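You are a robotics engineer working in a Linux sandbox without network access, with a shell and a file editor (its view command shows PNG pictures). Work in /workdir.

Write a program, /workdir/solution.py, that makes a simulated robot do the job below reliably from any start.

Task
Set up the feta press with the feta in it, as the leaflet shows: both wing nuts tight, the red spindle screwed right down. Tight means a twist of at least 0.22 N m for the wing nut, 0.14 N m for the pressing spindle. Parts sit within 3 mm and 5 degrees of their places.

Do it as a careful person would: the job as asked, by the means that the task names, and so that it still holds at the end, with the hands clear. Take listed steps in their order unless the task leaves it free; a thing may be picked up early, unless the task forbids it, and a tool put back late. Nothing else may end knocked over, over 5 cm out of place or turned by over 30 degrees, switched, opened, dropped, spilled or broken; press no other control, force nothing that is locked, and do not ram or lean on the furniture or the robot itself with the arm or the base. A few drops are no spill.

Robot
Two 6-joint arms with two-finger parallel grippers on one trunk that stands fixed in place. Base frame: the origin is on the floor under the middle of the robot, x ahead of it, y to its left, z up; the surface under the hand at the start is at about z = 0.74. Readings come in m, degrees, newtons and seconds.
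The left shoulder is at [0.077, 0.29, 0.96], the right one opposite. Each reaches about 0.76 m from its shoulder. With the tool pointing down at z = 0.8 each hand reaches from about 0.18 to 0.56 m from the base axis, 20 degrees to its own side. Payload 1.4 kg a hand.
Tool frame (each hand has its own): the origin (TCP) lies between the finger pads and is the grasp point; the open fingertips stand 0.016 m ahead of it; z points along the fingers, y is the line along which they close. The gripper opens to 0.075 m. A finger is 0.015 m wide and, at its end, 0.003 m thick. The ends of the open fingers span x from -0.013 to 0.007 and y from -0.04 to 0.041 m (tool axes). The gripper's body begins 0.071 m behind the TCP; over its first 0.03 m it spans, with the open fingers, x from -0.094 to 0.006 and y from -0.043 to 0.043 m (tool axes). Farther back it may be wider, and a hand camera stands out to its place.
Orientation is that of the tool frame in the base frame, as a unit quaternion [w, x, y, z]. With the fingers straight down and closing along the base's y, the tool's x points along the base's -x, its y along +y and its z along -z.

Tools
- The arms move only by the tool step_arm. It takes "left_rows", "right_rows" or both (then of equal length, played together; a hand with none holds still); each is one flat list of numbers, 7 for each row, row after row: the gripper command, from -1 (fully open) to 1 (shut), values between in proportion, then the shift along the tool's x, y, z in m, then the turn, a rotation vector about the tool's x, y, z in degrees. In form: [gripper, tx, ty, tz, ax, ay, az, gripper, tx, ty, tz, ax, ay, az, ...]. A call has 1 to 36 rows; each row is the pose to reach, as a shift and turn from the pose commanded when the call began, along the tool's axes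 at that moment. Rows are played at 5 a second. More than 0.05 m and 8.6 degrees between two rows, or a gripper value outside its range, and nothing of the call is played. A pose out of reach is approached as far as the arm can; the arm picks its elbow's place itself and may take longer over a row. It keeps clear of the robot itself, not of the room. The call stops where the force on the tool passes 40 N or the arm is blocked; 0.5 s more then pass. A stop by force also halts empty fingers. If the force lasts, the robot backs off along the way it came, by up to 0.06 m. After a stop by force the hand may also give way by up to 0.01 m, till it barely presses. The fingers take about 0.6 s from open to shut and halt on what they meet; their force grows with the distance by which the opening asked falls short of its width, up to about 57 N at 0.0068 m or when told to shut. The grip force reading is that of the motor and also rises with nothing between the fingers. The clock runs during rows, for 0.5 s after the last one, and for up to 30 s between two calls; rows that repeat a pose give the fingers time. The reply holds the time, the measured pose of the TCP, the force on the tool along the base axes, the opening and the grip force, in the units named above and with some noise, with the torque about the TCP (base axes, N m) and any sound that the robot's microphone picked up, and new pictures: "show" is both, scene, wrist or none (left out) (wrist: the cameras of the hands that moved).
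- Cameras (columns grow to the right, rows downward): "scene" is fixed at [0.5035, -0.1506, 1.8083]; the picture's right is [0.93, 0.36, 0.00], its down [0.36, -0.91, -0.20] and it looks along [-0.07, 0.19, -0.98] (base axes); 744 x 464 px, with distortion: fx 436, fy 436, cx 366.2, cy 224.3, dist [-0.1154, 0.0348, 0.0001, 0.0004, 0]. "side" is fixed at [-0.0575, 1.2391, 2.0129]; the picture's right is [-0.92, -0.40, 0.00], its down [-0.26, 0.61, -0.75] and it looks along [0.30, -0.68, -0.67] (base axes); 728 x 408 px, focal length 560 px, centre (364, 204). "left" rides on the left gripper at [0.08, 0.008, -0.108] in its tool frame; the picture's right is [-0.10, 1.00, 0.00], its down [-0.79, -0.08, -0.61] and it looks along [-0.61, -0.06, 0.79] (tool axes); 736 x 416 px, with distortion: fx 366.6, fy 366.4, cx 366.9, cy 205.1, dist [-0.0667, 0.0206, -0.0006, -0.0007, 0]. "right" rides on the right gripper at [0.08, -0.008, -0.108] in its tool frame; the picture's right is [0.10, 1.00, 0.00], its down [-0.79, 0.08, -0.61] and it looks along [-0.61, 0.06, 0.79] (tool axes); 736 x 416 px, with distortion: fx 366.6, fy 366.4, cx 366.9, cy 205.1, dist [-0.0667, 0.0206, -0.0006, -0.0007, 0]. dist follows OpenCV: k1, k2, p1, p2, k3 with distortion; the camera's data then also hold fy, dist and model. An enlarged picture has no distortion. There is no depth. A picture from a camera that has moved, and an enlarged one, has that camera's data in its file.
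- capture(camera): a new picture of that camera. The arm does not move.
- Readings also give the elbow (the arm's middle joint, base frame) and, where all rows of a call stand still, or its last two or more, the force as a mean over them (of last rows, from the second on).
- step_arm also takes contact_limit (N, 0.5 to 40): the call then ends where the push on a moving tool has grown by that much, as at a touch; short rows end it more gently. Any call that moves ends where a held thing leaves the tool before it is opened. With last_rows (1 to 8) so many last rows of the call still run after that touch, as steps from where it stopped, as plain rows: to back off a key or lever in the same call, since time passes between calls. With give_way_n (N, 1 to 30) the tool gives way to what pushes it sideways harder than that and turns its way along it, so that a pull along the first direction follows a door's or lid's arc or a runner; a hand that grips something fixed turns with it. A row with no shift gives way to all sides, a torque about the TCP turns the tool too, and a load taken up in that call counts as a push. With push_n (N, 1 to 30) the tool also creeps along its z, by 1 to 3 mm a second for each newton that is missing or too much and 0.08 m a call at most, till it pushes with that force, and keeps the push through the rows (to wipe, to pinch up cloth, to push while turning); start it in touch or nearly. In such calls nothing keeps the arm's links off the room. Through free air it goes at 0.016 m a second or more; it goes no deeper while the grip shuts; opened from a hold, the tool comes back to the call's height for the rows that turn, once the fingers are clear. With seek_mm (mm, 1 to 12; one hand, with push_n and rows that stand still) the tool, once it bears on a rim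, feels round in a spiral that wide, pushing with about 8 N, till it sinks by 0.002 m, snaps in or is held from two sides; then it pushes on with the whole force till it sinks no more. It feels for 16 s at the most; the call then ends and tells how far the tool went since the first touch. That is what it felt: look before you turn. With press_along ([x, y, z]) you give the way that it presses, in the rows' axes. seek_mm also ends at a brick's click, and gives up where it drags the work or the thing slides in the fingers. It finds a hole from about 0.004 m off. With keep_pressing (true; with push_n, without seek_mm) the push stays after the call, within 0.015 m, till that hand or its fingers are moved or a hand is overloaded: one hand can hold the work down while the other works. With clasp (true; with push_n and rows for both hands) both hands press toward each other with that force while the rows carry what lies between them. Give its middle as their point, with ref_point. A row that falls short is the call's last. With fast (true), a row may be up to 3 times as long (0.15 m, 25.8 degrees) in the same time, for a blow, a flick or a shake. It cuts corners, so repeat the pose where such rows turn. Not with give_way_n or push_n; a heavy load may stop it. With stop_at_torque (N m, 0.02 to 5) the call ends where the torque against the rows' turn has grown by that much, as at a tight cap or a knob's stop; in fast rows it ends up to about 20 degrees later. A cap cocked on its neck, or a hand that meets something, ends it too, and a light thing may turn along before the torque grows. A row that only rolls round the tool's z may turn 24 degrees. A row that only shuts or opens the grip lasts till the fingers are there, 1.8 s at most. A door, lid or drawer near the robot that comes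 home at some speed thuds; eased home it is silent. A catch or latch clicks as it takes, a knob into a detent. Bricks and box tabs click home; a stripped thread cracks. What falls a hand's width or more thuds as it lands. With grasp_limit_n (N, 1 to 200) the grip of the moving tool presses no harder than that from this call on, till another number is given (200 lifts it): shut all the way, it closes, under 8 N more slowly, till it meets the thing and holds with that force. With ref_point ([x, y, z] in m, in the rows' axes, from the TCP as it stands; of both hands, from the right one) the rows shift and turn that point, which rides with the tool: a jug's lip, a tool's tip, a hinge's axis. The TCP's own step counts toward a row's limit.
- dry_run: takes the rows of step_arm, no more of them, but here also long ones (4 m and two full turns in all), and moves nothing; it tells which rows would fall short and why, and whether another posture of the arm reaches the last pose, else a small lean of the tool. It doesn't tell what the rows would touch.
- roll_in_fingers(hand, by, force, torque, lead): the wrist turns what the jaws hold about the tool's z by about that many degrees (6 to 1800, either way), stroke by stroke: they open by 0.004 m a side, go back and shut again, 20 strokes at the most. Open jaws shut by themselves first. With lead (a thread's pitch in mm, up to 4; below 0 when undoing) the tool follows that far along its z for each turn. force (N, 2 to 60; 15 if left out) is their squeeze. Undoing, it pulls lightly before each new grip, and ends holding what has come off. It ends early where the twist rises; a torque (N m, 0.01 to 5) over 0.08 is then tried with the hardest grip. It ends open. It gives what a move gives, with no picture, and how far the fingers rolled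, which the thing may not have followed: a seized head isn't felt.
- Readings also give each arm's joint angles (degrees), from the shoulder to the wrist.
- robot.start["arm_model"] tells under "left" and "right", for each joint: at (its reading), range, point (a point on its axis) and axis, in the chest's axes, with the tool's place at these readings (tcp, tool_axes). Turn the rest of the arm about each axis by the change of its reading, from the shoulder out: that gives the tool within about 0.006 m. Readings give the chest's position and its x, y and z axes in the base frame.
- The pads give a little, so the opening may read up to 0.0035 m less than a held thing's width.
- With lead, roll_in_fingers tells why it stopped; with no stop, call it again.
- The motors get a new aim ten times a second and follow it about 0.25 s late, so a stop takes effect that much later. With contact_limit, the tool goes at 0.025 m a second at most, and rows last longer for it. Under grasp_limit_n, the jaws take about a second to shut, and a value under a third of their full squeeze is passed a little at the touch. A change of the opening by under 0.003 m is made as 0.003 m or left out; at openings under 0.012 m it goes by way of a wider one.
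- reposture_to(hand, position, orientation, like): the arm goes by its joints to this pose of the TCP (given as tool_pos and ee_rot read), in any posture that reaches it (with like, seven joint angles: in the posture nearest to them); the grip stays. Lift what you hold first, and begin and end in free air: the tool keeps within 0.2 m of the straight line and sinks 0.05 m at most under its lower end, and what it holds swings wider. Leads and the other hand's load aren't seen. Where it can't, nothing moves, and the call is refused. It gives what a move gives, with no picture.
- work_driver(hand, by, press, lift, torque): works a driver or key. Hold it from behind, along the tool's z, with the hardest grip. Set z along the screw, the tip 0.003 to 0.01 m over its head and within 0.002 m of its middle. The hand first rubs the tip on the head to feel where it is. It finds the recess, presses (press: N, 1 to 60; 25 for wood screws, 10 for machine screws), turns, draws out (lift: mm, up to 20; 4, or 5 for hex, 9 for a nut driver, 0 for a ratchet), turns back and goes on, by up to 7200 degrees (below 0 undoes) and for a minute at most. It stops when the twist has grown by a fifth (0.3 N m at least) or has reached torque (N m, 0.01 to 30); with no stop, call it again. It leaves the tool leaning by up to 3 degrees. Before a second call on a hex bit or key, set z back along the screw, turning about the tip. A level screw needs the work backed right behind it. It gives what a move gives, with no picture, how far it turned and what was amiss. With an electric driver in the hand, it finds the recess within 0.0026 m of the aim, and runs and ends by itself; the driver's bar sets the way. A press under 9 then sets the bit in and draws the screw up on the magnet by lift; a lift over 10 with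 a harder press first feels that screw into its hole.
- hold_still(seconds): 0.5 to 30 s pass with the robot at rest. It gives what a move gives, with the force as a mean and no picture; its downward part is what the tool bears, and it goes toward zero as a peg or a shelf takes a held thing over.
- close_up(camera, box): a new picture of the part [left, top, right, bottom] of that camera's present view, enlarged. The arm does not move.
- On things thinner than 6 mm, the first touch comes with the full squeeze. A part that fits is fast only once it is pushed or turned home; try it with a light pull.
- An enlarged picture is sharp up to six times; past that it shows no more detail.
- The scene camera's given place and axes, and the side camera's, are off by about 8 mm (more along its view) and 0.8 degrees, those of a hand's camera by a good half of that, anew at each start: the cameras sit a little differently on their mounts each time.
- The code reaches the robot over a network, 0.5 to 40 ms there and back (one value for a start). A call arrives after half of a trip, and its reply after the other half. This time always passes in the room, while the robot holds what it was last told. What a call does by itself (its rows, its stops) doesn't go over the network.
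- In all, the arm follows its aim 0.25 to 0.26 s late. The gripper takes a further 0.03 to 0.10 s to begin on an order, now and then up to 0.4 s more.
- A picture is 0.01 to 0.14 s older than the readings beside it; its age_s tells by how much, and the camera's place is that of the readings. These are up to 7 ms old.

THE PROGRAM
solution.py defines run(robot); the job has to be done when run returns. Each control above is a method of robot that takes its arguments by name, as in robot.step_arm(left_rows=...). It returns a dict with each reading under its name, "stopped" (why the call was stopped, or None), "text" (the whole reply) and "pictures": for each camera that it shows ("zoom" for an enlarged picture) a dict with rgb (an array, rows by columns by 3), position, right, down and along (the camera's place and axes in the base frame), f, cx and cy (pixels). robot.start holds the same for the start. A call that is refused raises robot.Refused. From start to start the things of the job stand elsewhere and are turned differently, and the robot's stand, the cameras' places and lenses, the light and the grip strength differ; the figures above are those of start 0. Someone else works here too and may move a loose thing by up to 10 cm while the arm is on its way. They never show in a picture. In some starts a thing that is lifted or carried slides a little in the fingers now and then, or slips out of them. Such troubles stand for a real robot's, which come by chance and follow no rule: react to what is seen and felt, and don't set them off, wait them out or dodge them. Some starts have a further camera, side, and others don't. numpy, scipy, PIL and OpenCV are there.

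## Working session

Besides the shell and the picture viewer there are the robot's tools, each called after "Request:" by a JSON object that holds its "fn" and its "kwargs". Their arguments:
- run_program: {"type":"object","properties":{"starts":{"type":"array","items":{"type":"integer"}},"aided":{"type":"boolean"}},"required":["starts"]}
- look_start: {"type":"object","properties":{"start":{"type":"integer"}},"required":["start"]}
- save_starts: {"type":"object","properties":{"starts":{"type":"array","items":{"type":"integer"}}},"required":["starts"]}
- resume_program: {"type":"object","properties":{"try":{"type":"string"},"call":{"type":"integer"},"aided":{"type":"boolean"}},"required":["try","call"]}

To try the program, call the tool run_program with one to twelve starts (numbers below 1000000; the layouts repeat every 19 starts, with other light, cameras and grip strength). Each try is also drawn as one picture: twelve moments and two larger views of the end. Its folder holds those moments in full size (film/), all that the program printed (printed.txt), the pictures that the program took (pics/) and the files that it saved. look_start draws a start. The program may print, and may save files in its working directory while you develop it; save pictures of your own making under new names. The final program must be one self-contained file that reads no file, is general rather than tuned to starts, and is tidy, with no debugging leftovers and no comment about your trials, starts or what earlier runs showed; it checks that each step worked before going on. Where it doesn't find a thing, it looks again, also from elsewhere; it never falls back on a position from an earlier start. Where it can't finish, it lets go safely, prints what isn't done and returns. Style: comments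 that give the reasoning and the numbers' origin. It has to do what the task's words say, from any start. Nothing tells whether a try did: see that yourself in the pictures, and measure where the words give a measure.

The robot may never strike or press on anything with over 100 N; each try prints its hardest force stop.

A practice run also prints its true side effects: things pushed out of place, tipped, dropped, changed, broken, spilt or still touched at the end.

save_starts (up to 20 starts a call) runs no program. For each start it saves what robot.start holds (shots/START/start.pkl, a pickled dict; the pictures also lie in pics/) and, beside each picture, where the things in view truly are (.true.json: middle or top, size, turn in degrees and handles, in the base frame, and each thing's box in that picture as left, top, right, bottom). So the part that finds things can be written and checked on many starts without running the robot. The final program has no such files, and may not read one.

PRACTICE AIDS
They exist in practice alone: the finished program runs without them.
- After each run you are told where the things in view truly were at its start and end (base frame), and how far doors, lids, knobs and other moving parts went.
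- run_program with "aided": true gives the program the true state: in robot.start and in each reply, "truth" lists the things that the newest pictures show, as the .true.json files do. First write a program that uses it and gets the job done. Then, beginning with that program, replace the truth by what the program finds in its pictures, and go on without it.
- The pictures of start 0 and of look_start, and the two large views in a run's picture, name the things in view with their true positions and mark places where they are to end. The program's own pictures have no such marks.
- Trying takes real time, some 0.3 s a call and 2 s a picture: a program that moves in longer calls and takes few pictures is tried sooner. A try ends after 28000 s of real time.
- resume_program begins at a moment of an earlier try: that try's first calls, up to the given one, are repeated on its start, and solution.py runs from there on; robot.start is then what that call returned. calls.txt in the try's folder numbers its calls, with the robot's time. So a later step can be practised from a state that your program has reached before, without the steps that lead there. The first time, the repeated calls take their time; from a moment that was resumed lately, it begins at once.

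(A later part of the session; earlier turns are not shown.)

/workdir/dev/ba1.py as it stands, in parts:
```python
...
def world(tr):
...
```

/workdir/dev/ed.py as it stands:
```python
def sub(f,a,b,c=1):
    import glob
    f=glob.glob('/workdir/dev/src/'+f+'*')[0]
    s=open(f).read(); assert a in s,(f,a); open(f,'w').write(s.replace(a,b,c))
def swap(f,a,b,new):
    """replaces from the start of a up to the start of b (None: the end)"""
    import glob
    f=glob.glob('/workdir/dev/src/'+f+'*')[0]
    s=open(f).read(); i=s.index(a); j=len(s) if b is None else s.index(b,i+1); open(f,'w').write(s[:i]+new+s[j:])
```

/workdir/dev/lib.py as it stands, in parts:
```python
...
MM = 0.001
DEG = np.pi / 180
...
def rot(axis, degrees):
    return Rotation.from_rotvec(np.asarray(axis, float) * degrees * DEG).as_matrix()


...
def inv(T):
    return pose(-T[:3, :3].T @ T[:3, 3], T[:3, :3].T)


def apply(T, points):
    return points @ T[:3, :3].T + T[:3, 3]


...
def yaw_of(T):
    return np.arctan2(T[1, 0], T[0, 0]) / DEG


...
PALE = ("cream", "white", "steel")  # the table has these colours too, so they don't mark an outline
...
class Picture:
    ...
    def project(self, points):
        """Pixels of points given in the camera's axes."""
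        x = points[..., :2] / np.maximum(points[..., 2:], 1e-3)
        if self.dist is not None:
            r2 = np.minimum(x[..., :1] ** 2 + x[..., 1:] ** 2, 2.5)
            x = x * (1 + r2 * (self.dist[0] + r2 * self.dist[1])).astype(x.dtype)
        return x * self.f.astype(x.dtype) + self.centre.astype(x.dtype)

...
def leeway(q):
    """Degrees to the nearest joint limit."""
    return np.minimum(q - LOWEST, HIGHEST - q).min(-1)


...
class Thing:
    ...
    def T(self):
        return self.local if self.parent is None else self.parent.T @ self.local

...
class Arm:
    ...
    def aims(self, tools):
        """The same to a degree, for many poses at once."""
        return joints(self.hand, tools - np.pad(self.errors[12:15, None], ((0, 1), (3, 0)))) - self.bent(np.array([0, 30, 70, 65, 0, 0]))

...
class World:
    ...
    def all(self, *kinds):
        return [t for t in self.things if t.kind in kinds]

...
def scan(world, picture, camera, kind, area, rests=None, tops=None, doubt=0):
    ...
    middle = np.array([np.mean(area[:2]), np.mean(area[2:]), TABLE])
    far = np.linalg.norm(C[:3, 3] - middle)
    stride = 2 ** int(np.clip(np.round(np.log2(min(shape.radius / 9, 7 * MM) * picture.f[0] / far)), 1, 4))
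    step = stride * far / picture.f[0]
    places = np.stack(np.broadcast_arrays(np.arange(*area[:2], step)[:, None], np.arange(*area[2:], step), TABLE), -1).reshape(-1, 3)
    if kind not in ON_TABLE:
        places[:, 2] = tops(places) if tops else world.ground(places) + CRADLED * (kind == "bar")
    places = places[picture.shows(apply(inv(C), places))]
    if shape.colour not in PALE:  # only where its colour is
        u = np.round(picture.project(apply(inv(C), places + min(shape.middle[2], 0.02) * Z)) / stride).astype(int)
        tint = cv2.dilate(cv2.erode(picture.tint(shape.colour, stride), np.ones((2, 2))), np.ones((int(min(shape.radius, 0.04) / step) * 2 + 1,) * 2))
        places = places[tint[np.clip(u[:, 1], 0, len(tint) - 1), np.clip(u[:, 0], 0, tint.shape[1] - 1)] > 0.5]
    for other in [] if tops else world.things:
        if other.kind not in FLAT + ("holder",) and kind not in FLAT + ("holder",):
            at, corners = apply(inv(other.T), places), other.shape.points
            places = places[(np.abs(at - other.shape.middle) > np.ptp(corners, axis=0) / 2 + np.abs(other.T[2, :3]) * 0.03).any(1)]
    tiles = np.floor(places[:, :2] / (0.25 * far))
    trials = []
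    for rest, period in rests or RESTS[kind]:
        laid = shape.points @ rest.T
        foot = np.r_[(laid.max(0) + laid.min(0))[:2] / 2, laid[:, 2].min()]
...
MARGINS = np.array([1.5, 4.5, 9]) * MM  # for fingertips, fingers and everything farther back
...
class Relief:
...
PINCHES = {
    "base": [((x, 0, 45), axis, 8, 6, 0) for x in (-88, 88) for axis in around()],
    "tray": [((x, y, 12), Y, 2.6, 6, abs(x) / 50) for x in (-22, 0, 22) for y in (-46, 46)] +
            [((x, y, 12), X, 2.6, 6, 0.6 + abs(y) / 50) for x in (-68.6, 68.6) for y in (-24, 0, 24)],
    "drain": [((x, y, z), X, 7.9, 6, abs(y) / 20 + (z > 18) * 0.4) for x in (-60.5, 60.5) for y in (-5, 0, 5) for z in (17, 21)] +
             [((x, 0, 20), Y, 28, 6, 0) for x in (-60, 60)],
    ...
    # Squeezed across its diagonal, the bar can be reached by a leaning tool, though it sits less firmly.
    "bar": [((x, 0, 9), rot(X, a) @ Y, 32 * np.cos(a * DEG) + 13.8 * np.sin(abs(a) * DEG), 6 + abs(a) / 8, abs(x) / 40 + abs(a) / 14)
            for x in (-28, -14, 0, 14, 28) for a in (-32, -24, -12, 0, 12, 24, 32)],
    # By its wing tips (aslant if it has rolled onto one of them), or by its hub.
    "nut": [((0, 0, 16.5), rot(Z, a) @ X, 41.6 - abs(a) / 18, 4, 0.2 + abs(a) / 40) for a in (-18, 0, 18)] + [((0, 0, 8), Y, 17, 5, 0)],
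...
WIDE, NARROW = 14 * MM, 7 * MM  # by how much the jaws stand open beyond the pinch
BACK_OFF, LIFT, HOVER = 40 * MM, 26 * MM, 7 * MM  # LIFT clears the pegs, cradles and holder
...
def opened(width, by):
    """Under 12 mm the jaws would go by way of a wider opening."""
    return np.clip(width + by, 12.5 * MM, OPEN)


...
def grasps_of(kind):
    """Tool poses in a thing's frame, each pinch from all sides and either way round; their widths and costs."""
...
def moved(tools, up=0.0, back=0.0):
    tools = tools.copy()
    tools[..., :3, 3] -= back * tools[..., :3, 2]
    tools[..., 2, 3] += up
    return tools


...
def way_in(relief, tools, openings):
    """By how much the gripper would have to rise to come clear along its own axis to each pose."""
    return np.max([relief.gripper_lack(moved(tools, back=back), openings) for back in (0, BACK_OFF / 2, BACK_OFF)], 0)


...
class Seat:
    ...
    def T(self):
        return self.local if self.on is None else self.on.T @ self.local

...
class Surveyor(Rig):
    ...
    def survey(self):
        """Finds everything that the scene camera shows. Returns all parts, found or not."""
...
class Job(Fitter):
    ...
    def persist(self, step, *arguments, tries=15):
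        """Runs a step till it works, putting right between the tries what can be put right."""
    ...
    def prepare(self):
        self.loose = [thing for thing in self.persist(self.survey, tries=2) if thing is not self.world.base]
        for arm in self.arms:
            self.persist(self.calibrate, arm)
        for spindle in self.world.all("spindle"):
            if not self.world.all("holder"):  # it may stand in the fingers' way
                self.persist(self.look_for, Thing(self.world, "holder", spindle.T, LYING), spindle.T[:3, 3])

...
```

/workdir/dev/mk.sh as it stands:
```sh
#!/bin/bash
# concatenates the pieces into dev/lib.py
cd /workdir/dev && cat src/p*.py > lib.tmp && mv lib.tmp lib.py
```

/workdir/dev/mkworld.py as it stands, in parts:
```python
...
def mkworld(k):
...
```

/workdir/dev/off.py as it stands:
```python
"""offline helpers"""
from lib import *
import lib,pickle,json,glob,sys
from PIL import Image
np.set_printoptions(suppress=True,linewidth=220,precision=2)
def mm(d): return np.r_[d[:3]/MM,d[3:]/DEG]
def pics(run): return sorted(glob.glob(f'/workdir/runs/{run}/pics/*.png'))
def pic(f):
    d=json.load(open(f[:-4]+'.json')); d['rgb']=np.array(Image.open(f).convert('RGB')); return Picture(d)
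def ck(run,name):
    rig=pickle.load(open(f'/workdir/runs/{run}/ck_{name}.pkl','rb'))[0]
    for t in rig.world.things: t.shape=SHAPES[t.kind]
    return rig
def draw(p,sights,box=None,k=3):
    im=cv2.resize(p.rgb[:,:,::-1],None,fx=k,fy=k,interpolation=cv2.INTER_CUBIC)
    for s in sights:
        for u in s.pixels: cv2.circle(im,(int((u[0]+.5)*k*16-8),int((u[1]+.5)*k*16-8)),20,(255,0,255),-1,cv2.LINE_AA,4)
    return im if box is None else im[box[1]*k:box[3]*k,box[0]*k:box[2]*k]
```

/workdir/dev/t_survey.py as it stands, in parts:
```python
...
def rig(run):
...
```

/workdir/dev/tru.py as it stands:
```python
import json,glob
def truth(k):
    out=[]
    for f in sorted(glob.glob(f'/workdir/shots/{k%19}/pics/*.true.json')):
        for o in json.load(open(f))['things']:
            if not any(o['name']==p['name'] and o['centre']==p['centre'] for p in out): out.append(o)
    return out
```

```bash
cd /workdir/dev; export PYTHONPATH=.:$PYTHONPATH; sed -n 1,75p src/p20*; cat mkworld.py; cat > /tmp/t1.py <<'EOF'
from t_plan import *
for k in range(19):
    w=mkworld(k); out=[]
    for t in w.things:
        if t.kind not in PINCHES or t.kind=='base': continue
        G,W,C=grasps_of(t.kind); rel=Relief(w,[t]); tools=t.T@G
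        ok=way_in(rel,tools,opened(W,NARROW))<=MARGINS[0]
        res=[]
        rng=np.random.default_rng(k)
        for s in range(12):
            best=-99
            for a in w.arms.values():
                a.errors[:6]=rng.normal(size=6)*np.array([.7,.7,.7,2.5,1.5,2.5])*DEG; a.errors[12:15]=rng.normal(size=3)*.006
                room=np.min([leeway(a.aims(T)) for T in (tools, moved(tools, up=LIFT), moved(tools, back=BACK_OFF))],0)
                best=max(best,room[ok].max() if ok.any() else -99)
            res.append(best)
        if min(res)<8: out.append('%s%s %.0f/%.0f'%(t.kind,(t.T[:2,3]/MM).round().astype(int).tolist(),min(res),np.median(res)))
    print(k,out,flush=True)
EOF
timeout 550 python3 /tmp/t1.py
```

```text
# --------------------------------------------------------------------------------------
# The parts, in mm as measured from pictures. Origin: middle of the underside; x: the long side.
# --------------------------------------------------------------------------------------
TABLE = 0.74
BOARD = 12 * MM
CRADLED = 7 * MM  # the bar lies 10 mm above the board on its cradles, unless it has left them
ROD_X, ROD_TOP, HUB = 88 * MM, 134 * MM, 8.5 * MM


def base_shape():
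    places = [(sx * x, sy * y) for x, y in [(75, 30), (45, 52.5)] for sx in (1, -1) for sy in (1, -1)]
    pins = [np.vstack([cylinder(3.8, 25, 27.2, at, n=16), ring(1.4, 30.7, at, 16)]) for at in places]
    rods = both_ways(cylinder(3.95, 25, 126, (88, 0))) + both_ways(cylinder(3.95, 126, 134, (88, 0)))
    return Shape([(soft_block(110, 62.5, 0, 25, 4), "wood")] + [(p, None) for p in rods + pins],
                 [ring(3.95, 25, at) for at in places + [(88, 0), (-88, 0)]], step=3.5)


def tray_shape():
    outer, inner = rect(69.7, 47.2, 0, 4.5), rect(67.6, 45.1, 0, 2.4)
    runs = [list(range(k, k + 5)) for k in range(0, 20, 5)] + [[k - 1, k] for k in range(0, 20, 5)]  # corners, then sides
    walls = [np.vstack([outer[run], inner[run]]) for run in runs]
    pieces = [np.vstack([outer, outer + 3 * Z])] + [np.vstack([w, w + 17.6 * Z]) for w in walls]
    return Shape([(p, "steel") for p in pieces], [rect(67, 44.5, 5.8, 2)])  # the floor's fillet gleams


def drain_shape():
    rail = [[x, y, z] for x in (-35, 35) for y, z in [(34, 6), (34, 8.3), (37, 12.7), (39.8, 12.7), (39.8, 6)]]
    tab = [[x, y, z] for y in (-14, 14) for x, z in [(56.6, 6), (56.6, 19.5), (59.6, 27.5), (64.5, 27.5), (64.5, 6)]]
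    pieces = [block((-65, 65), (-42.7, 42.7), (0, 6))] + both_ways(np.array(rail)) + both_ways(np.array(tab))
    return Shape([(p, "blue") for p in pieces], [rect(1.4, 24, 6, at=(x, 0)) for x in range(-45, 50, 10)])


def mould_shape():
    walls = both_ways(block((-55.5, 55.5), (29.5, 33), (0, 55))) + both_ways(block((52, 55.5), (-33, 33), (0, 55)))
    return Shape([(p, "yellow") for p in walls])


def nut_shape():
    wing = [[x, y, z] for y in (-1.8, 1.8) for x, z in [(7, 3), (11.7, 3), (20.8, 12.2), (20.8, 20.8), (15, 22.6), (7, 12.8)]]
    return Shape([(p, "brass") for p in [cylinder(8.5, 0, 13, n=32)] + both_ways(np.array(wing))], [ring(5.1, 13)], step=1.2)


def spindle_shape():
    knob = [cylinder(10, 40.6, 49.4), cylinder(18.3, 49.4, 63)] + [cylinder(6, 49.4, 63, p[:2], n=16) for p in ring(17.5, 0, n=6)]
    return Shape([(cylinder(5.4, 0, 40.6), None)] + [(p, "red") for p in knob], step=1.5)


SHAPES = {
    "base": base_shape(), "tray": tray_shape(), "drain": drain_shape(), "mould": mould_shape(),
    "feta": Shape([(soft_block(50.1, 27.5, 0, 40.3, 4.6), "cream")]),
    "plate": Shape([(block((-50.8, 50.8), (-28.3, 28.3), (0, 7.7)), "wood"), (cylinder(12.9, 7.7, 29.5), "wood")], [ring(9.1, 29.5)], 2),
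    "tube": Shape([(cylinder(8.9, 0, 86, n=32), "black")], [ring(4.8, 86)], 2),
    "bar": Shape([(block((-105, 105), (-16, 16), (0, 13.8)), "brown")],
                 [ring(4.7, 13.8, (88, 0)), ring(4.7, 13.8, (-88, 0)), ring(12.1, 13.8), ring(6.5, 13.8)], 2),
    "nut": nut_shape(), "spindle": spindle_shape(),
    "holder": Shape([(cylinder(14, 0, 22, n=32), "white")], [ring(6.6, 22)], 2),
    "green board": Shape([(block((-124.8, 124.8), (-164.8, 164.8), (0, 12)), "green")], step=7),
    "white board": Shape([(block((-124.8, 124.8), (-164.8, 164.8), (0, 12)), "white")], step=7),
    "leaflet": Shape([(np.array([[x, y, z] for y in (-210, 210) for x, z in [(-96, 0), (38, 265), (96, 0)]]), "white")], step=9),
    "cradle": Shape([(p, "white") for p in both_ways(block((43, 55), (-23, 23), (-10, 9)))], step=5),
    "peg": Shape([(cylinder(4.5, 0, 14, n=8), "white")]),
}
ON_TABLE = ("green board", "white board", "leaflet", "base")
FLAT = ("green board", "white board", "cradle", "peg")  # these hide nothing

# A finger in the tool's axes, from its tip back: z, x of its two edges, y of its outer and inner face.
FINGER_SECTIONS = [(16, 5.3, -5.5, 2.6, 0), (10.7, 7.3, -10.4, 2.3, 0), (2, 7.2, -18.2, 3.7, 0), (-13.7, 7.5, -31.6, 6.35, 0.8),
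                   (-26.6, 7.7, -43, 11.4, 1.5), (-45.1, 7.8, -61, 19.2, 2.9), (-56, 7.8, -100, 25, 2)]
OPEN = 0.075


def finger_pieces(side, width=0.0, bulk=0.0):
    """bulk: how much thicker than at its edge the finger is taken to be, as a share."""
from off import *
from tru import truth
from dv import KIND
def mkworld(k):
    st=pickle.load(open(f'/workdir/shots/{k%19}/start.pkl','rb')); w=World(st)
    ts=truth(k)
    if not any(o['name']=='green prep board' for o in ts): ts.append(dict(name='green prep board',centre=[0.49,-0.09,0.757],yaw=-90,size=[0,0,0]))
    for o in ts:
        kind=KIND.get(o['name'])
        if kind in ('base','green board','white board'): w.add(kind,pose((*o['centre'][:2],TABLE),rot(Z,o['yaw'])),LYING)
        elif 'leaflet' in o['name']: w.add('leaflet',pose((*o['centre'][:2],TABLE),rot(Z,o['yaw']+90)),LYING)
    for o in ts:
        kind=KIND.get(o['name'])
        if kind in PINCHES and kind!='base':
            R=rot(Z,o['yaw'])@rot(X,90 if o['tilt']>45 else 0)
            T=pose(np.array(o['centre'])-R@SHAPES[kind].middle,R)
            T=w.settle(kind,T)[0]; t=w.add(kind,T,LYING)
            if kind=='tube': w.add('peg',T,LYING)
            if kind=='bar': w.add('cradle',T,LYING)
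            if kind=='spindle' and o['tilt']<45: w.add('holder',T,LYING)
    w.base=w.all('base')[0]; w.edge=w.base.T[0,3]-0.25
    return w
0 ['bar[630, -196] -22/-1']
1 ['feta[570, -147] 7/16', 'bar[654, -200] -22/-22']
2 []
3 []
4 []
5 []
6 ['bar[624, -153] -14/4']
7 ['bar[616, -63] -22/-22', 'spindle[522, -113] 5/12']
8 []
9 ['bar[619, -104] 5/15']
10 []
11 []
12 []
13 []
14 ['bar[615, -199] 4/10']
15 []
16 []
17 []
18 []
```

```bash
cd /workdir/dev; export PYTHONPATH=.:$PYTHONPATH; for r in ../runs/035_*; do echo $r $(grep FOUND $r/log.txt | grep -o "base\[[^]]*\]\|bar\[[^]]*\]\|leaflet\[[^]]*\]") ; grep "leg bar" $r/log.txt | head -2 | cut -c1-150; done; timeout 400 python3 t_plan.py "[0]" "[1,7]"; cat tru.py
```

```text
../runs/035_start57 base[544, 77, 807] leaflet[824, 77, 873] bar[631, -194, 760]
 277  479.4  leg bar right grasp [-14.    2.8  15.4] z [0.0, -0.41, -0.91] y [0.0, 0.91, -0.41] via [ 466.2 -224.9  752.2] cpu 20.9
 291  515.9  leg bar right grasp [-14.6   3.2  14.8] z [-0.01, -0.41, -0.91] y [0.0, 0.91, -0.41] via [ 478.5 -214.2  752.2] cpu 8.5
../runs/035_start58 base[515, 42, 807] leaflet[842, 135, 873] bar[658, -217, 760]
 323  467.2  leg bar right grasp [ 0.   2.8 15.4] z [0.0, -0.41, -0.91] y [0.0, 0.91, -0.41] via [ 492.1 -209.8  752.1] cpu 15.3
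 336  497.0  leg bar right grasp [ 0.3  3.6 15.6] z [-0.01, -0.4, -0.91] y [-0.0, 0.91, -0.4] via [ 486.4 -159.6  752. ] cpu 7.6
../runs/035_start60 base[449, 162, 807] leaflet[733, 418, 872] bar[568, -126, 765]
 270  315.6  leg bar right grasp [-2.6  0.  18.7] z [0.26, 0.0, -0.97] y [-0.0, -1.0, -0.0] via [ 396.1 -113.7  752. ] cpu 6.8
 282  342.5  leg bar right grasp [-2.5 -0.  17.1] z [0.25, -0.0, -0.97] y [-0.01, -1.0, 0.0] via [ 396.1 -113.7  752. ] cpu 5.5
../runs/035_start63 base[548, 136, 807] leaflet[846, 187, 873] bar[622, -161, 753]
 326  452.5  leg bar right grasp [ 1.8  2.8 15.2] z [-0.26, -0.39, -0.88] y [-0.0, -0.91, 0.41] direct cpu 9.1
 345  496.0  leg bar right grasp [ 2.   4.1 15.7] z [-0.26, -0.4, -0.88] y [-0.0, -0.91, 0.42] direct cpu 0.0
../runs/035_start66 base[538, 146, 807] leaflet[830, 50, 871] bar[618, -110, 769]
../runs/035_start67 base[499, 30, 807] leaflet[796, 15, 874] bar[589, -230, 767]
 272  380.8  leg bar right grasp [ 0.   1.8 17.3] z [0.0, -0.21, -0.98] y [-0.0, -0.98, 0.21] direct cpu 2.9
 287  413.0  leg bar right grasp [-0.6  1.2 17.7] z [0.06, -0.14, -0.99] y [0.02, -0.99, 0.14] direct cpu 0.1
../runs/035_start70 base[451, 200, 807] leaflet[784, 88, 873] bar[574, -55, 768]
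../runs/035_start71 base[511, 81, 807] leaflet[835, 126, 873] bar[625, -198, 758]
 302  415.5  leg bar right grasp [30.2  1.7 17. ] z [-0.26, -0.2, -0.94] y [-0.0, -0.98, 0.21] direct cpu 2.9
 312  491.4  leg bar right grasp [ 0.   2.8 15.4] z [0.0, -0.41, -0.91] y [-0.0, -0.91, 0.41] via [444.1   5.7 740. ] cpu 9.2
../runs/035_start73 base[545, 124, 807] leaflet[831, 93, 874] bar[635, -166, 768]
 637  752.0  leg bar right grasp [-32.2   1.5  16.2] z [0.5, -0.18, -0.85] y [0.0, 0.98, -0.21] via [544.   79.3 740. ] cpu 9.2
 655  787.4  leg bar right grasp [-32.8   2.4  18.2] z [0.49, -0.19, -0.85] y [0.0, 0.98, -0.22] via [492.5 -83.  752.1] cpu 6.7
../runs/035_start74 base[440, 27, 807] leaflet[719, 1, 873] bar[538, -241, 768]
 326  474.8  leg bar right grasp [-16.6   0.   18.7] z [0.26, 0.0, -0.97] y [0.0, 1.0, 0.0] direct cpu 2.9
 343  506.8  leg bar right grasp [-18.   -0.1  17.6] z [0.26, 0.01, -0.97] y [-0.0, 1.0, 0.01] direct cpu 0.1
1 0 drag0.479 drag0.425 tra:l15 dra:l0 mou:l0 fet:rl0 pla:l30 tub:l15 tub:l15 bar:!NOWAY nut:rll8 nut:rl15 spi:r30 82s
7 0 drag0.421 tra:l30 dra:l0 mou:l15 fet:rl0 pla:r30 tub:l0 tub:l15 bar:!NOWAY nut:rl0 nut:l23 spi:rl60 51s
import json,glob
def truth(k):
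    out=[]
    for f in sorted(glob.glob(f'/workdir/shots/{k%19}/pics/*.true.json')):
        for o in json.load(open(f))['things']:
            if not any(o['name']==p['name'] and o['centre']==p['centre'] for p in out): out.append(o)
    return out
```

```bash
cd /workdir/dev; export PYTHONPATH=.:$PYTHONPATH; cat > /tmp/t1.py <<'EOF'
from t_plan import *
for k in (0,1,6,7,9,14,16):
    w=mkworld(k); t=w.all('bar')[0]; G,W,C=grasps_of('bar'); tools=t.T@G
    print(k,'bar',(t.T[:3,3]/MM).round(),'%.0f'%yaw_of(t.T),[o['centre'] for o in truth(k) if o['name']=='cross bar'][0],'leaflet',[((x.T[:2,3]/MM).round(),round(yaw_of(x.T))) for x in w.all('leaflet')])
    a=w.arms['right']
    rooms=np.array([leeway(a.aims(T)) for T in (tools, moved(tools, up=LIFT), moved(tools, back=BACK_OFF))]); room=rooms.min(0)
    lack=way_in(Relief(w,[t]),tools,opened(W,NARROW)); lack2=way_in(Relief(w,[t]+w.all('leaflet')),tools,opened(W,NARROW)); lack3=way_in(Relief(w,[t]+w.all('cradle')),tools,opened(W,NARROW))
    for i in np.argsort(-room)[:8]: print('   ',(G[i][:3,3]/MM).round(),G[i][:3,2].round(2),'rooms',rooms[:,i].round(),'lack %.1f noleaf %.1f nocradle %.1f'%(lack[i]/MM,lack2[i]/MM,lack3[i]/MM),'q',a.aims(tools[i]).round())
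EOF
timeout 550 python3 /tmp/t1.py
```

```text
0 bar [ 630. -196.  759.] -89 [0.63, -0.196, 0.769] leaflet []
    [16. -3. 15.] [-0.3  0.4 -0.9] rooms [34. 33. 33.] lack 32.1 noleaf 32.1 nocradle 32.1 q [ 10.  58.  70.  26.  11. -82.]
    [-24.  -2.  15.] [-0.5  0.3 -0.8] rooms [35. 34. 32.] lack 11.0 noleaf 11.0 nocradle 11.0 q [  9.  58.  71.  23.  26. -81.]
    [ 2. -3. 15.] [-0.3  0.4 -0.9] rooms [34. 32. 35.] lack 26.9 noleaf 26.9 nocradle 26.9 q [ 11.  58.  70.  26.  11. -80.]
    [30. -3. 15.] [-0.3  0.4 -0.9] rooms [33. 33. 32.] lack 38.4 noleaf 38.4 nocradle 38.4 q [  8.  57.  71.  26.  12. -83.]
    [-12.  -3.  15.] [-0.3  0.4 -0.9] rooms [32. 31. 36.] lack 6.8 noleaf 6.8 nocradle 6.8 q [ 13.  59.  68.  26.  10. -79.]
    [-10.  -2.  15.] [-0.5  0.3 -0.8] rooms [33. 33. 31.] lack 30.4 noleaf 30.4 nocradle 30.4 q [  8.  58.  71.  23.  27. -83.]
    [-26.  -3.  15.] [-0.3  0.4 -0.9] rooms [31. 30. 37.] lack 7.2 noleaf 7.2 nocradle 7.2 q [ 15.  59.  67.  27.   9. -78.]
    [ 4. -2. 15.] [-0.5  0.3 -0.8] rooms [31. 31. 29.] lack 35.9 noleaf 35.9 nocradle 35.9 q [  6.  58.  72.  24.  28. -85.]
1 bar [ 654. -200.  759.] -92 [0.654, -0.2, 0.769] leaflet []
    [32. -2. 15.] [-0.5  0.3 -0.8] rooms [27. 25. 29.] lack 35.0 noleaf 35.0 nocradle 35.0 q [  3.  62.  63.  29.  28. -85.]
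    [18. -2. 15.] [-0.5  0.3 -0.8] rooms [26. 25. 30.] lack 33.8 noleaf 33.8 nocradle 33.8 q [  4.  63.  62.  28.  27. -83.]
    [ 4. -2. 15.] [-0.5  0.3 -0.8] rooms [26. 24. 32.] lack 27.3 noleaf 27.3 nocradle 27.3 q [  6.  63.  62.  27.  27. -82.]
    [-10.  -2.  15.] [-0.5  0.3 -0.8] rooms [25. 24. 32.] lack 6.9 noleaf 6.9 nocradle 6.9 q [  7.  63.  61.  27.  26. -80.]
    [-23.  -2.  14.] [-0.7  0.3 -0.7] rooms [24. 23. 29.] lack 26.7 noleaf 26.7 nocradle 26.7 q [  4.  66.  60.  25.  42. -82.]
    [-9. -2. 14.] [-0.7  0.3 -0.7] rooms [24. 23. 28.] lack 39.7 noleaf 39.7 nocradle 39.7 q [  3.  66.  60.  26.  43. -84.]
    [ 5. -2. 14.] [-0.7  0.3 -0.7] rooms [24. 23. 26.] lack 41.1 noleaf 41.1 nocradle 41.1 q [  1.  66.  60.  28.  44. -86.]
    [-24.  -2.  15.] [-0.5  0.3 -0.8] rooms [24. 23. 31.] lack 11.0 noleaf 11.0 nocradle 11.0 q [  9.  64.  60.  27.  25. -79.]
6 bar [ 624. -153.  759.] -89 [0.624, -0.153, 0.769] leaflet []
    [-10.  -2.  15.] [-0.5  0.3 -0.8] rooms [36. 35. 36.] lack 7.5 noleaf 7.5 nocradle 7.5 q [ 13.  58.  72.  21.  25. -78.]
    [ 4. -2. 15.] [-0.5  0.3 -0.8] rooms [36. 35. 34.] lack 27.3 noleaf 27.3 nocradle 27.3 q [ 11.  57.  73.  21.  25. -80.]
    [-24.  -2.  15.] [-0.5  0.3 -0.8] rooms [35. 34. 37.] lack 11.0 noleaf 11.0 nocradle 11.0 q [ 14.  59.  71.  21.  24. -77.]
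    [30. -3. 15.] [-0.3  0.4 -0.9] rooms [35. 33. 37.] lack 26.9 noleaf 26.9 nocradle 26.9 q [ 13.  57.  71.  25.  10. -79.]
    [18. -2. 15.] [-0.5  0.3 -0.8] rooms [35. 35. 33.] lack 33.8 noleaf 33.8 nocradle 33.8 q [ 10.  57.  73.  21.  26. -81.]
    [-23.  -2.  14.] [-0.7  0.3 -0.7] rooms [36. 35. 33.] lack 26.7 noleaf 26.7 nocradle 26.7 q [  9.  60.  72.  17.  41. -80.]
    [16. -3. 15.] [-0.3  0.4 -0.9] rooms [33. 32. 38.] lack 18.7 noleaf 18.7 nocradle 18.7 q [ 15.  58.  69.  26.   9. -77.]
    [32. -2. 15.] [-0.5  0.3 -0.8] rooms [33. 33. 31.] lack 35.0 noleaf 35.0 nocradle 35.0 q [  8.  57.  74.  22.  27. -83.]
7 bar [616. -63. 759.] -86 [0.616, -0.063, 0.769] leaflet []
    [33. -2. 14.] [-0.7  0.3 -0.7] rooms [33. 33. 33.] lack 31.8 noleaf 31.8 nocradle 31.8 q [ 13.  61.  69.  18.  41. -79.]
    [19. -2. 14.] [-0.7  0.3 -0.7] rooms [33. 32. 35.] lack 33.5 noleaf 33.5 nocradle 33.5 q [ 14.  62.  69.  17.  40. -78.]
    [ 5. -2. 14.] [-0.7  0.3 -0.7] rooms [32. 32. 37.] lack 28.2 noleaf 28.2 nocradle 28.2 q [ 16.  62.  68.  16.  39. -76.]
    [32. -2. 15.] [-0.5  0.3 -0.8] rooms [32. 31. 38.] lack 28.3 noleaf 28.3 nocradle 28.3 q [ 18.  60.  68.  22.  24. -76.]
    [-9. -2. 14.] [-0.7  0.3 -0.7] rooms [31. 31. 38.] lack 23.1 noleaf 23.1 nocradle 23.1 q [ 17.  63.  67.  15.  38. -74.]
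    [18. -2. 15.] [-0.5  0.3 -0.8] rooms [31. 29. 38.] lack 28.9 noleaf 28.9 nocradle 28.9 q [ 19.  61.  67.  22.  23. -75.]
    [-23.  -2.  14.] [-0.7  0.3 -0.7] rooms [30. 29. 37.] lack 14.8 noleaf 14.8 nocradle 14.8 q [ 19.  63.  66.  15.  38. -73.]
    [ 4. -2. 15.] [-0.5  0.3 -0.8] rooms [29. 28. 36.] lack 17.3 noleaf 17.3 nocradle 17.3 q [ 21.  61.  65.  22.  22. -74.]
9 bar [ 619. -104.  759.] -90 [0.619, -0.104, 0.769] leaflet []
    [ 5. -2. 14.] [-0.7  0.3 -0.7] rooms [38. 37. 37.] lack 4.5 noleaf 4.5 nocradle 4.5 q [ 12.  59.  74.  13.  39. -76.]
    [32. -2. 15.] [-0.5  0.3 -0.8] rooms [38. 37. 38.] lack 4.8 noleaf 4.8 nocradle 4.8 q [ 14.  57.  74.  19.  24. -76.]
    [-9. -2. 14.] [-0.7  0.3 -0.7] rooms [37. 36. 39.] lack 4.5 noleaf 4.5 nocradle 4.5 q [ 13.  60.  73.  12.  38. -74.]
    [-23.  -2.  14.] [-0.7  0.3 -0.7] rooms [36. 35. 40.] lack 4.5 noleaf 4.5 nocradle 4.5 q [ 15.  61.  72.  12.  38. -73.]
    [18. -2. 15.] [-0.5  0.3 -0.8] rooms [36. 35. 39.] lack 4.8 noleaf 4.8 nocradle 4.8 q [ 15.  58.  72.  19.  23. -75.]
    [19. -2. 14.] [-0.7  0.3 -0.7] rooms [38. 38. 35.] lack 4.5 noleaf 4.5 nocradle 4.5 q [ 10.  59.  75.  14.  40. -78.]
    [ 4. -2. 15.] [-0.5  0.3 -0.8] rooms [35. 34. 41.] lack 4.8 noleaf 4.8 nocradle 4.8 q [ 17.  58.  71.  19.  22. -73.]
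    [33. -2. 14.] [-0.7  0.3 -0.7] rooms [37. 37. 33.] lack 8.2 noleaf 8.2 nocradle 4.5 q [  9.  59.  75.  15.  41. -79.]
14 bar [ 615. -199.  759.] -82 [0.615, -0.199, 0.769] leaflet []
    [-14.  -3.  15.] [ 0.   0.4 -0.9] rooms [35. 35. 35.] lack 3.5 noleaf 3.5 nocradle 3.5 q [ 17.  57.  72.  27.  -4. -81.]
    [-28.  -3.  15.] [ 0.   0.4 -0.9] rooms [35. 33. 36.] lack 7.4 noleaf 7.4 nocradle 3.5 q [ 19.  58.  71.  28.  -4. -80.]
    [ 0. -3. 15.] [ 0.   0.4 -0.9] rooms [33. 33. 33.] lack 3.5 noleaf 3.5 nocradle 3.5 q [ 16.  57.  73.  26.  -3. -83.]
    [ 2. -3. 15.] [-0.3  0.4 -0.9] rooms [33. 32. 35.] lack 16.2 noleaf 16.2 nocradle 16.2 q [ 1. 61. 69. 28. 18. 83.]
    [14. -3. 15.] [ 0.   0.4 -0.9] rooms [32. 32. 32.] lack 3.5 noleaf 3.5 nocradle 3.5 q [ 14.  56.  74.  26.  -2. -84.]
    [-12.  -3.  15.] [-0.3  0.4 -0.9] rooms [32. 32. 33.] lack 18.9 noleaf 18.9 nocradle 18.9 q [ 2. 60. 70. 27. 17. 84.]
    [28. -3. 15.] [ 0.   0.4 -0.9] rooms [31. 31. 31.] lack 7.6 noleaf 7.6 nocradle 7.6 q [ 2. 56. 74. 26.  2. 85.]
    [16. -3. 15.] [-0.3  0.4 -0.9] rooms [32. 31. 36.] lack 21.3 noleaf 21.3 nocradle 21.3 q [-1. 61. 68. 29. 18. 81.]
16 bar [ 633. -155.  759.] -101 [0.633, -0.155, 0.769] leaflet []
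    [ 5. -2. 14.] [-0.7  0.3 -0.7] rooms [44. 43. 43.] lack 4.5 noleaf 4.5 nocradle 4.5 q [  8.  57.  80.   6.  35. -69.]
    [19. -2. 14.] [-0.7  0.3 -0.7] rooms [44. 44. 42.] lack 4.5 noleaf 4.5 nocradle 4.5 q [  6.  56.  81.   6.  36. -70.]
    [-9. -2. 14.] [-0.7  0.3 -0.7] rooms [42. 41. 44.] lack 4.5 noleaf 4.5 nocradle 4.5 q [  9.  58.  78.   5.  34. -67.]
    [33. -2. 14.] [-0.7  0.3 -0.7] rooms [43. 43. 41.] lack 8.2 noleaf 8.2 nocradle 4.5 q [  5.  56.  82.   6.  37. -72.]
    [32. -2. 15.] [-0.5  0.3 -0.8] rooms [42. 41. 45.] lack 4.8 noleaf 4.8 nocradle 4.8 q [ 10.  55.  78.  14.  20. -70.]
    [-23.  -2.  14.] [-0.7  0.3 -0.7] rooms [40. 40. 45.] lack 11.4 noleaf 11.4 nocradle 11.4 q [ 11.  59.  76.   6.  33. -66.]
    [18. -2. 15.] [-0.5  0.3 -0.8] rooms [40. 39. 46.] lack 4.8 noleaf 4.8 nocradle 4.8 q [ 11.  56.  76.  15.  19. -69.]
    [ 4. -2. 15.] [-0.5  0.3 -0.8] rooms [38. 37. 45.] lack 4.8 noleaf 4.8 nocradle 4.8 q [ 13.  57.  74.  15.  18. -67.]
```

```bash
cd /workdir/dev; export PYTHONPATH=.:$PYTHONPATH; cat > /tmp/e.py <<'EOF'
from ed import *
sub('p60','''    "bar": [((x, 0, 9), rot(X, a) @ Y, 32 * np.cos(a * DEG) + 13.8 * np.sin(abs(a) * DEG), 6 + abs(a) / 8, abs(x) / 40 + abs(a) / 14)
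            for x in (-28, -14, 0, 14, 28) for a in (-32, -24, -12, 0, 12, 24, 32)],
''','''    # The lower fingertip then comes within 1 mm of the board, unless the pinch is shallower.
    "bar": [((x, 0, 9), rot(X, a) @ Y, 32 * np.cos(a * DEG) + 13.8 * np.sin(abs(a) * DEG), 6 + abs(a) / 8, abs(x) / 40 + abs(a) / 14)
            for x in (-28, -14, 0, 14, 28) for a in (-32, -24, -12, 0, 12, 24, 32)] +
           [((x, 0, 9), rot(X, a) @ Y, 34.8, 6.5, abs(x) / 40 + 3.5) for x in (-14, 0, 14) for a in (-24, 24)],
''')
sub('p90','''        for spindle in self.world.all("spindle"):
            if not self.world.all("holder"):  # it may stand in the fingers' way
''','''        for thing in self.loose:  # what hasn't been seen yet may stand in the fingers' way
            if thing not in self.world.things:
                self.persist(self.search, thing, thing.T[:3, 3])
        for spindle in self.world.all("spindle"):
            if not self.world.all("holder"):
''')
EOF
python3 /tmp/e.py; ./mk.sh; sed -i "s/T=w.settle(kind,T)\[0\]; t=w.add/T=shifted(w.settle(kind,T)[0],2*MM*Z*(kind=='bar')); t=w.add/" mkworld.py; cat > /tmp/t1.py <<'EOF'
from t_survey import *
J,k=rig('035_start74'); old=lib.scan
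def sc(w,p,c,kind,*a,**kw):
    r=old(w,p,c,kind,*a,**kw)
    if kind=='mould':
        for f in r[:4]: print((f.T[:3,3]/MM).round(),round(yaw_of(f.T)),'%.2f %.2f %.2f'%(f.support,f.tint,f.sight.share))
        u=p.project(apply(inv(c.T),np.array([[o['centre'] for o in truth(k) if o['name']=='cheese mould'][0]])))[0].astype(int); print(u,p.size)
        cv2.imwrite('/tmp/a.png',draw(p,[f.sight for f in r[:1]],(max(u[0]-150,0),max(u[1]-150,0),u[0]+150,u[1]+150),2))
    return r
lib.scan=sc; J.survey(); print([o for o in truth(k) if o['name']=='cheese mould'][0])
EOF
python3 /tmp/t1.py; timeout 400 python3 t_plan.py "[1]" "[1,7,14,0]"
```

```text
[ 643. -100.  740.] 96 0.46 0.15 0.57
[645. -55. 740.] 85 0.47 0.00 0.55
[632.  -4. 740.] 104 0.38 0.12 0.61
[645. -56. 740.] 85 0.48 0.00 0.55
[746 910] [ 957 1251]
{'name': 'cheese mould', 'centre': [0.256, 0.385, 0.779], 'size': [0.111, 0.066, 0.055], 'yaw': -123.0, 'tilt': 0, 'foot_top_z': [0.752, 0.807], 'box': [650, -10, 745, 85]}
1 1 drag0.509 drag0.432 tra:ll15 dra:l0 mou:l0 fet:rl0 pla:l15 tub:l15 tub:l0 bar:r24 nut:rrl8 nut:rl8 spi:r45 87s
7 1 drag0.421 tra:l30 dra:l0 mou:l0 fet:l15 pla:r30 tub:l0 tub:l15 bar:rl15 nut:rl0 nut:l23 spi:rl60 60s
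14 1 drag0.423 tra:l30 dra:l0 mou:l0 fet:rl0 pla:r30 tub:l15 tub:l15 bar:r24 nut:rrl0 nut:rl0 spi:rl60 75s
0 1 drag0.462 drag0.447 tra:ll15 dra:l0 mou:l0 fet:rl0 pla:r30 tub:l0 tub:l15 bar:rl15 nut:rl0 nut:rl7 spi:r30 55s
```

View /tmp/a.png

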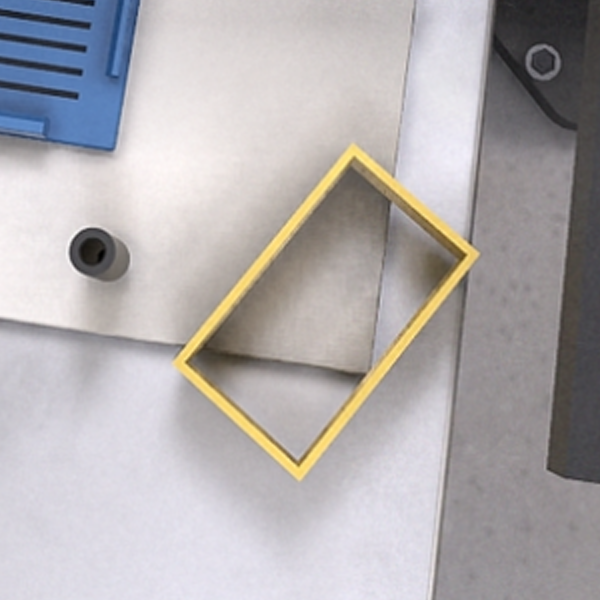

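```bash
cd /workdir/dev; export PYTHONPATH=.:$PYTHONPATH; grep -n "def tint" -A22 src/p30*; cat > /tmp/e.py <<'EOF'
from ed import *
swap('p50','    if shape.colour not in PALE:  # only where','    for other in [] if tops','''    if shape.colour not in PALE:  # only near its colour, of which no more than a thin rim may show
        u = np.round(picture.project(apply(inv(C), places + min(shape.middle[2], 0.02) * Z)) / 2).astype(int)
        near = np.ones((int(min(shape.radius, 0.04) / step) * stride + 1,) * 2)
        tint = cv2.dilate(cv2.erode(picture.tint(shape.colour, 2), np.ones((2, 2))), near)
        places = places[tint[np.clip(u[:, 1], 0, len(tint) - 1), np.clip(u[:, 0], 0, tint.shape[1] - 1)] > 0.5]
''')
EOF
python3 /tmp/e.py; ./mk.sh; python3 /tmp/t1.py
```

```text
62:    def tint(self, colour, stride=1):
63-        """How well each pixel fits the colour, 0 to 1, in a map with every stride-th pixel."""
64-        if self._colour != colour:  # only one colour's maps are kept, to save memory
65-            fit, limits = np.ones(self.size[::-1], "f4"), np.reshape(COLOURS[colour], (3, 2)).tolist()
66-            for v, (low, high), soft in zip(self.hsv, limits, (4, 0.08, 0.08)):
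67-                np.minimum(fit, 1 - np.maximum(low - v, v - high) / soft, out=fit)
68-            self._colour, self._tints = colour, {1: np.maximum(fit, 0, out=fit)}
69-        if stride not in self._tints:
70-            self._tints[stride] = cv2.GaussianBlur(self._tints[1], (0, 0), stride / 1.5)[::stride, ::stride].copy()
71-        return self._tints[stride]
72-
73-    def edges(self, stride):
74-        """For each direction, how clear an edge lies within about a stride of each stride-th pixel."""
75-        if stride not in self._edges:
76-            reach = np.ones((stride // 2 * 2 + 1,) * 2, "u1")
77-            self._edges[stride] = np.array([cv2.GaussianBlur(cv2.dilate(m, reach)[::stride, ::stride] / np.float32(255), (0, 0), 0.8)
78-                                            for m in self.slopes])
79-        return self._edges[stride]
80-
81-
82-class Sight:
83-    """What a camera at C would see of a shape at T. blockers: (shape, pose, margin) of what may hide it."""
84-
--
168:    def tinted(self):
169-        """The share of the visible surface that has the thing's colour."""
170-        if not len(self.skin):
171-            return 1.0
172-        u = self.picture.project(apply(inv(self.C) @ self.T, self.shape.skin[self.skin]))
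173-        u = np.clip(np.round(u).astype(int), 0, self.picture.size - 1)
174-        return float(self.picture.tint(self.shape.colour)[u[:, 1], u[:, 0]].mean())
175-
176-
177-def match(offsets, weights, spread):
178-    """For each sample, the offset of the edge that probably is its own, and how probably it has one."""
179-    w = weights * np.exp(-0.5 * np.minimum((offsets / spread) ** 2, 50))
180-    w = w / (w.sum(1, keepdims=True) + 0.15)
181-    sure = w.sum(1)
182-    return (w * offsets).sum(1) / (sure + 1e-9), sure
183-
184-
185-def search(sight, cov, keep=3):
186-    """The few best-scoring nudges within the covariance: random trials that close in on their best."""
187-    rng = np.random.default_rng(0)
188-    root = np.linalg.cholesky(cov)
189-    moves = np.einsum("nkj,kl->njl", sight.moves, root).reshape(-1, 6)
190-    power, axes = np.linalg.eigh(moves.T @ moves / len(sight.edge))
[246. 387. 753.] 57 0.80 0.99 1.00
[246. 387. 754.] 57 0.81 0.99 1.00
[246. 387. 755.] 57 0.81 0.99 1.00
[ 755. -241.  740.] 148 0.64 0.00 0.11
[746 910] [ 957 1251]
{'name': 'cheese mould', 'centre': [0.256, 0.385, 0.779], 'size': [0.111, 0.066, 0.055], 'yaw': -123.0, 'tilt': 0, 'foot_top_z': [0.752, 0.807], 'box': [650, -10, 745, 85]}
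```

```bash
cd /workdir/dev; export PYTHONPATH=.:$PYTHONPATH; (timeout 500 python3 t_survey.py 035_start57 035_start58 035_start60 035_start63 035_start66 032_start22 032_start28 2>&1 | cut -c1-400 > /tmp/ts.txt &) ; timeout 500 python3 t_survey.py 035_start67 035_start70 035_start71 035_start73 035_start74 032_start44 032_start48; sleep 15; cat /tmp/ts.txt; ./lg 035_start73 1015 1040 200 | grep -v "route rows\|steer miss" | head -60; ls ../runs/035_start73/ck*
```

```text
035_start67 10 miss [] n 19 holder [array([-70., -40.,  12.])] lying boards 2 28s
035_start70 13 miss [] n 19 holder [array([-70., -41.,  12.])] lying boards 2 31s
035_start71 14 miss [] n 19 holder [array([-73., -46.,  12.])] lying boards 2 22s
035_start73 16 miss [] n 19 holder [array([-70., -41.,  12.])] lying boards 2 28s
035_start74 17 miss [] n 19 holder [array([-70., -40.,  12.])]  boards 2 26s
032_start44 6 miss [] n 19 holder [array([-71., -41.,  12.])]  boards 2 23s
032_start48 10 miss [] n 19 holder [array([-75., -39.,  11.])] lying boards 2 28s
035_start57 0 miss [] n 19 holder [array([-55., -60.,  12.])]  boards 2 23s
035_start58 1 miss [] n 19 holder [array([-70., -40.,  12.])]  boards 2 27s
035_start60 3 miss [] n 19 holder [array([-70., -39.,  12.])]  boards 2 32s
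035_start63 6 miss [] n 19 holder [array([-70., -40.,  12.])]  boards 2 29s
035_start66 9 miss [] n 19 holder [array([-71., -36.,  12.])] lying boards 2 22s
032_start22 3 miss [] n 19 holder [array([-70., -39.,  12.])]  boards 2 31s
032_start28 9 miss ['bar 12'] n 19 holder [array([-73., -41.,  11.])] lying boards 2 27s
1015 1407.4 step l 2 p [390.3 -188.1 781.4] q [-58 63 54 32 13 -23] w54.8 g0 F [-1.1, 2.1, 0.8] M [-0.01, 0.01, -0.07] 
1016 1408.3 step l 2 p [389.6 -187.3 779.9] q [-59 63 54 32 13 -24] w54.8 g0 F [0.6, -0.7, 0.5] M [0.01, 0.04, 0.02] 
1017 1409.8 step l 1 {'grasp_limit_n': 30} p [389.5 -186.9 779.3] q [-58 63 55 32 13 -24] w40.0 g29 F [0.17, -0.37, 0.75] M [0.04, 0.02, -0.01] 
1018 1410.7 step l 2 p [389.4 -186.4 801.2] q [-58 62 52 36 13 -24] w40.0 g29 F [0.5, -0.8, -1.2] M [-0.01, 0.01, 0.04] 
1019 1410.7 see spindle left f366 True [0.75 0.98 n174] d [-0.6 -1.8 1.3 -0.2 -0.2 -0.2]
1019 1410.7 see nut left f366 True [0.78 0.97 n206] [0.78 0.95 n205] d [-0.4 0.2 0.8 0.3 0.6 0.1]
1020 1410.7 see nut left f1203 True [0.76 0.99 n206] d [-0.3 0.1 0.1 -0.2 0.1 0.1]
1020 1410.7 taken [0.2 -0.1 -0.9 0.1 0.8 -0.3]
1020 1410.7 leg nut left grasp [1.7 5.5 26.2] z [-0.16, -0.49, -0.86] y [0.95, -0.31, 0.0] direct cpu 0.3
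1020 1410.7 >> hover left 
1021 1416.0 step l 18 p [305.7 151.4 926.7] q [-41 3 114 66 28 -96] w40.0 g29 F [0.94, -0.74, -0.11] M [0.02, -0.03, -0.02] 
1022 1416.0 see bar left f366 True [0.80 0.88 n443] [0.80 0.86 n442] d [0.1 0.1 -0.1 -0.1 -0.2 -0.2]
1022 1416.0 see mould left f366 True [0.82 0.95 n161] d [0.2 0. -0. -0.1 -0. -0.1]
1022 1416.0 see base left f366 True [0.79 0.92 n119] d [-0.2 -0.3 0. -0.1 0. -0.]
1022 1416.0 see nut left f366 True [0.79 0.94 n204] [0.79 0.93 n205] d [-0. -0. 0. -0. 0.2 0.3]
1023 1416.0 see nut left f1196 True [0.75 0.91 n206] d [-0.1 -0.1 0.1 -0. 0. 0.2]
1023 1416.0 aim [-0. -2.7 26.2 -0.7 0.3 0.7] stray 2.8 infingers [0.3 -0.1 -1.1 -0.2 0.9 -0.6]
1023 1416.0 >> line_up left 
1024 1418.2 step l 2 p [304.6 155.9 908.7] q [-41 3 118 61 29 -96] w5.2 g0 F [0.4, -0.1, 0.6] M [-0.02, 0.0, 0.02] STOP stopped in row 2 (left hand): the held thing left the tool; the commanded pose i
1024 1418.2 !! line_up the nut has slipped
1024 1418.2 !! start_thread the nut has slipped
1024 1418.2 TROUBLE the nut has slipped
1024 1418.2 >> recover 
1024 1418.2 >> shed left
1025 1420.7 hold l 0 {'seconds': 2} p [304.6 155.9 908.7] q [-41 3 118 61 29 -96] w0.0 g22 F [0.07, -0.14, -0.05] M [-0.03, 0.0, 0.01] 
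1026 1421.8 step l 1 p [304.5 155.8 908.7] q [-41 3 118 61 29 -96] w74.7 g0 F [0.29, -0.04, -0.05] M [-0.02, 0.04, 0.03] 
1027 1422.8 step l 2 p [293.9 138.6 941.5] q [-45 3 110 71 29 -101] w74.7 g0 F [0.6, -0.7, -1.0] M [-0.01, -0.01, 0.0] 
1027 1422.8 >> find_on_press nut
1028 1424.9 step l 8 p [350.3 125.1 961.3] q [-24 14 93 70 -1 -67] w74.7 g0 F [-0.91, 0.51, -0.15] M [-0.03, -0.02, -0.02] 
1029 1424.9 see bar left f366 True [0.79 0.73 n348] [0.79 0.75 n348] d [-0.8 -1.5 -0. -0.1 0.1 -0.2]
1029 1424.9 see mould left f366 True [0.75 1.00 n201] d [-0.2 0. 0. 0. 0. 0.]
1029 1424.9 see base left f366 True [0.80 0.93 n222] d [-0.2 -0.2 0.2 -0. 0.1 0.]
1029 1424.9 see tube left f366 True [0.87 1.00 n56] d [0.2 -0.1 -0.3 -0. -0. 0.]
1029 1424.9 see tray left f366 True [0.69 1.00 n314] d [0.5 0.6 -0.2 0.4 -0.1 0.]
1029 1424.9 see drain left f366 True [0.74 0.84 n197] d [0. 0.1 -0.1 0.2 -0. 0.]
1029 1424.9 see tube left f366 True [0.86 0.81 n23] d [0. -0. 0. -0. -0. -0.]
1029 1424.9 see nut left f366 False [0.41 0.24 n205] [0.46 0.69 n212] d [0. -0. 0. 0. 0. -0.]
1030 1424.9 see nut left f1333 False [0.38 0.32 n205] [0.31 0.36 n192] d [0. -0. 0. 0. 0. -0.]
1031 1430.3 step l 20 p [388.6 211.8 957.6] q [-20 17 90 71 -1 57] w74.7 g0 F [-0.44, -0.01, -0.17] M [-0.02, 0.03, 0.01] 
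1032 1430.3 see bar left f366 True [0.83 0.86 n357] [0.83 0.86 n357] d [0.6 1.1 -0.6 0.3 -0.1 -0.3]
1032 1430.3 see mould left f366 True [0.81 0.96 n223] d [-0.2 0.2 0.5 -0.1 0. 0.1]
1032 1430.3 see base left f366 True [0.66 0.90 n258] d [-0.1 -0.1 0.2 -0.1 0. -0.]
1032 1430.3 see tube left f366 True [0.86 1.00 n67] d [0.2 -0.1 -0.3 0. -0.1 -0.]
1032 1430.3 see tube left f366 True [0.86 1.00 n70] d [-0. -0. -0.1 0. 0. 0.]
1032 1430.3 see tray left f366 True [0.72 0.83 n304] d [-0.1 -0.2 0.2 -0.2 -0. -0.]
1032 1430.3 see drain left f366 True [0.70 1.00 n113] d [-0.1 0. -0.1 0. -0. 0.]
1032 1430.3 see plate left f366 True [0.67 1.00 n32] d [0.1 -0.2 -0.4 0.1 0.1 -0.]
1032 1430.3 see nut left f366 False [0.44 0.44 n186] [0.49 0.58 n190] d [0. 0. 0. 0. -0. 0.]
1033 1430.3 see nut left f1413 False [0.43 0.46 n189] [0.36 0.54 n200] d [0. 0. 0. 0. -0. 0.]
1033 1430.3 >> find_again nut
1033 1430.3 >> take_stock nut
1034 1436.5 step l 24 p [119.3 532.1 998.9] q [81 6 95 80 0 1] w74.7 g0 F [-0.02, 0.74, 0.15] M [0.01, -0.02, 0.03] 
../runs/035_start73/ck_bar.pkl
../runs/035_start73/ck_drain.pkl
../runs/035_start73/ck_feta.pkl
../runs/035_start73/ck_mould.pkl
../runs/035_start73/ck_nut-1.pkl
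../runs/035_start73/ck_nut1.pkl
../runs/035_start73/ck_plate.pkl
../runs/035_start73/ck_tray.pkl
../runs/035_start73/ck_tube-1.pkl
../runs/035_start73/ck_tube1.pkl
```

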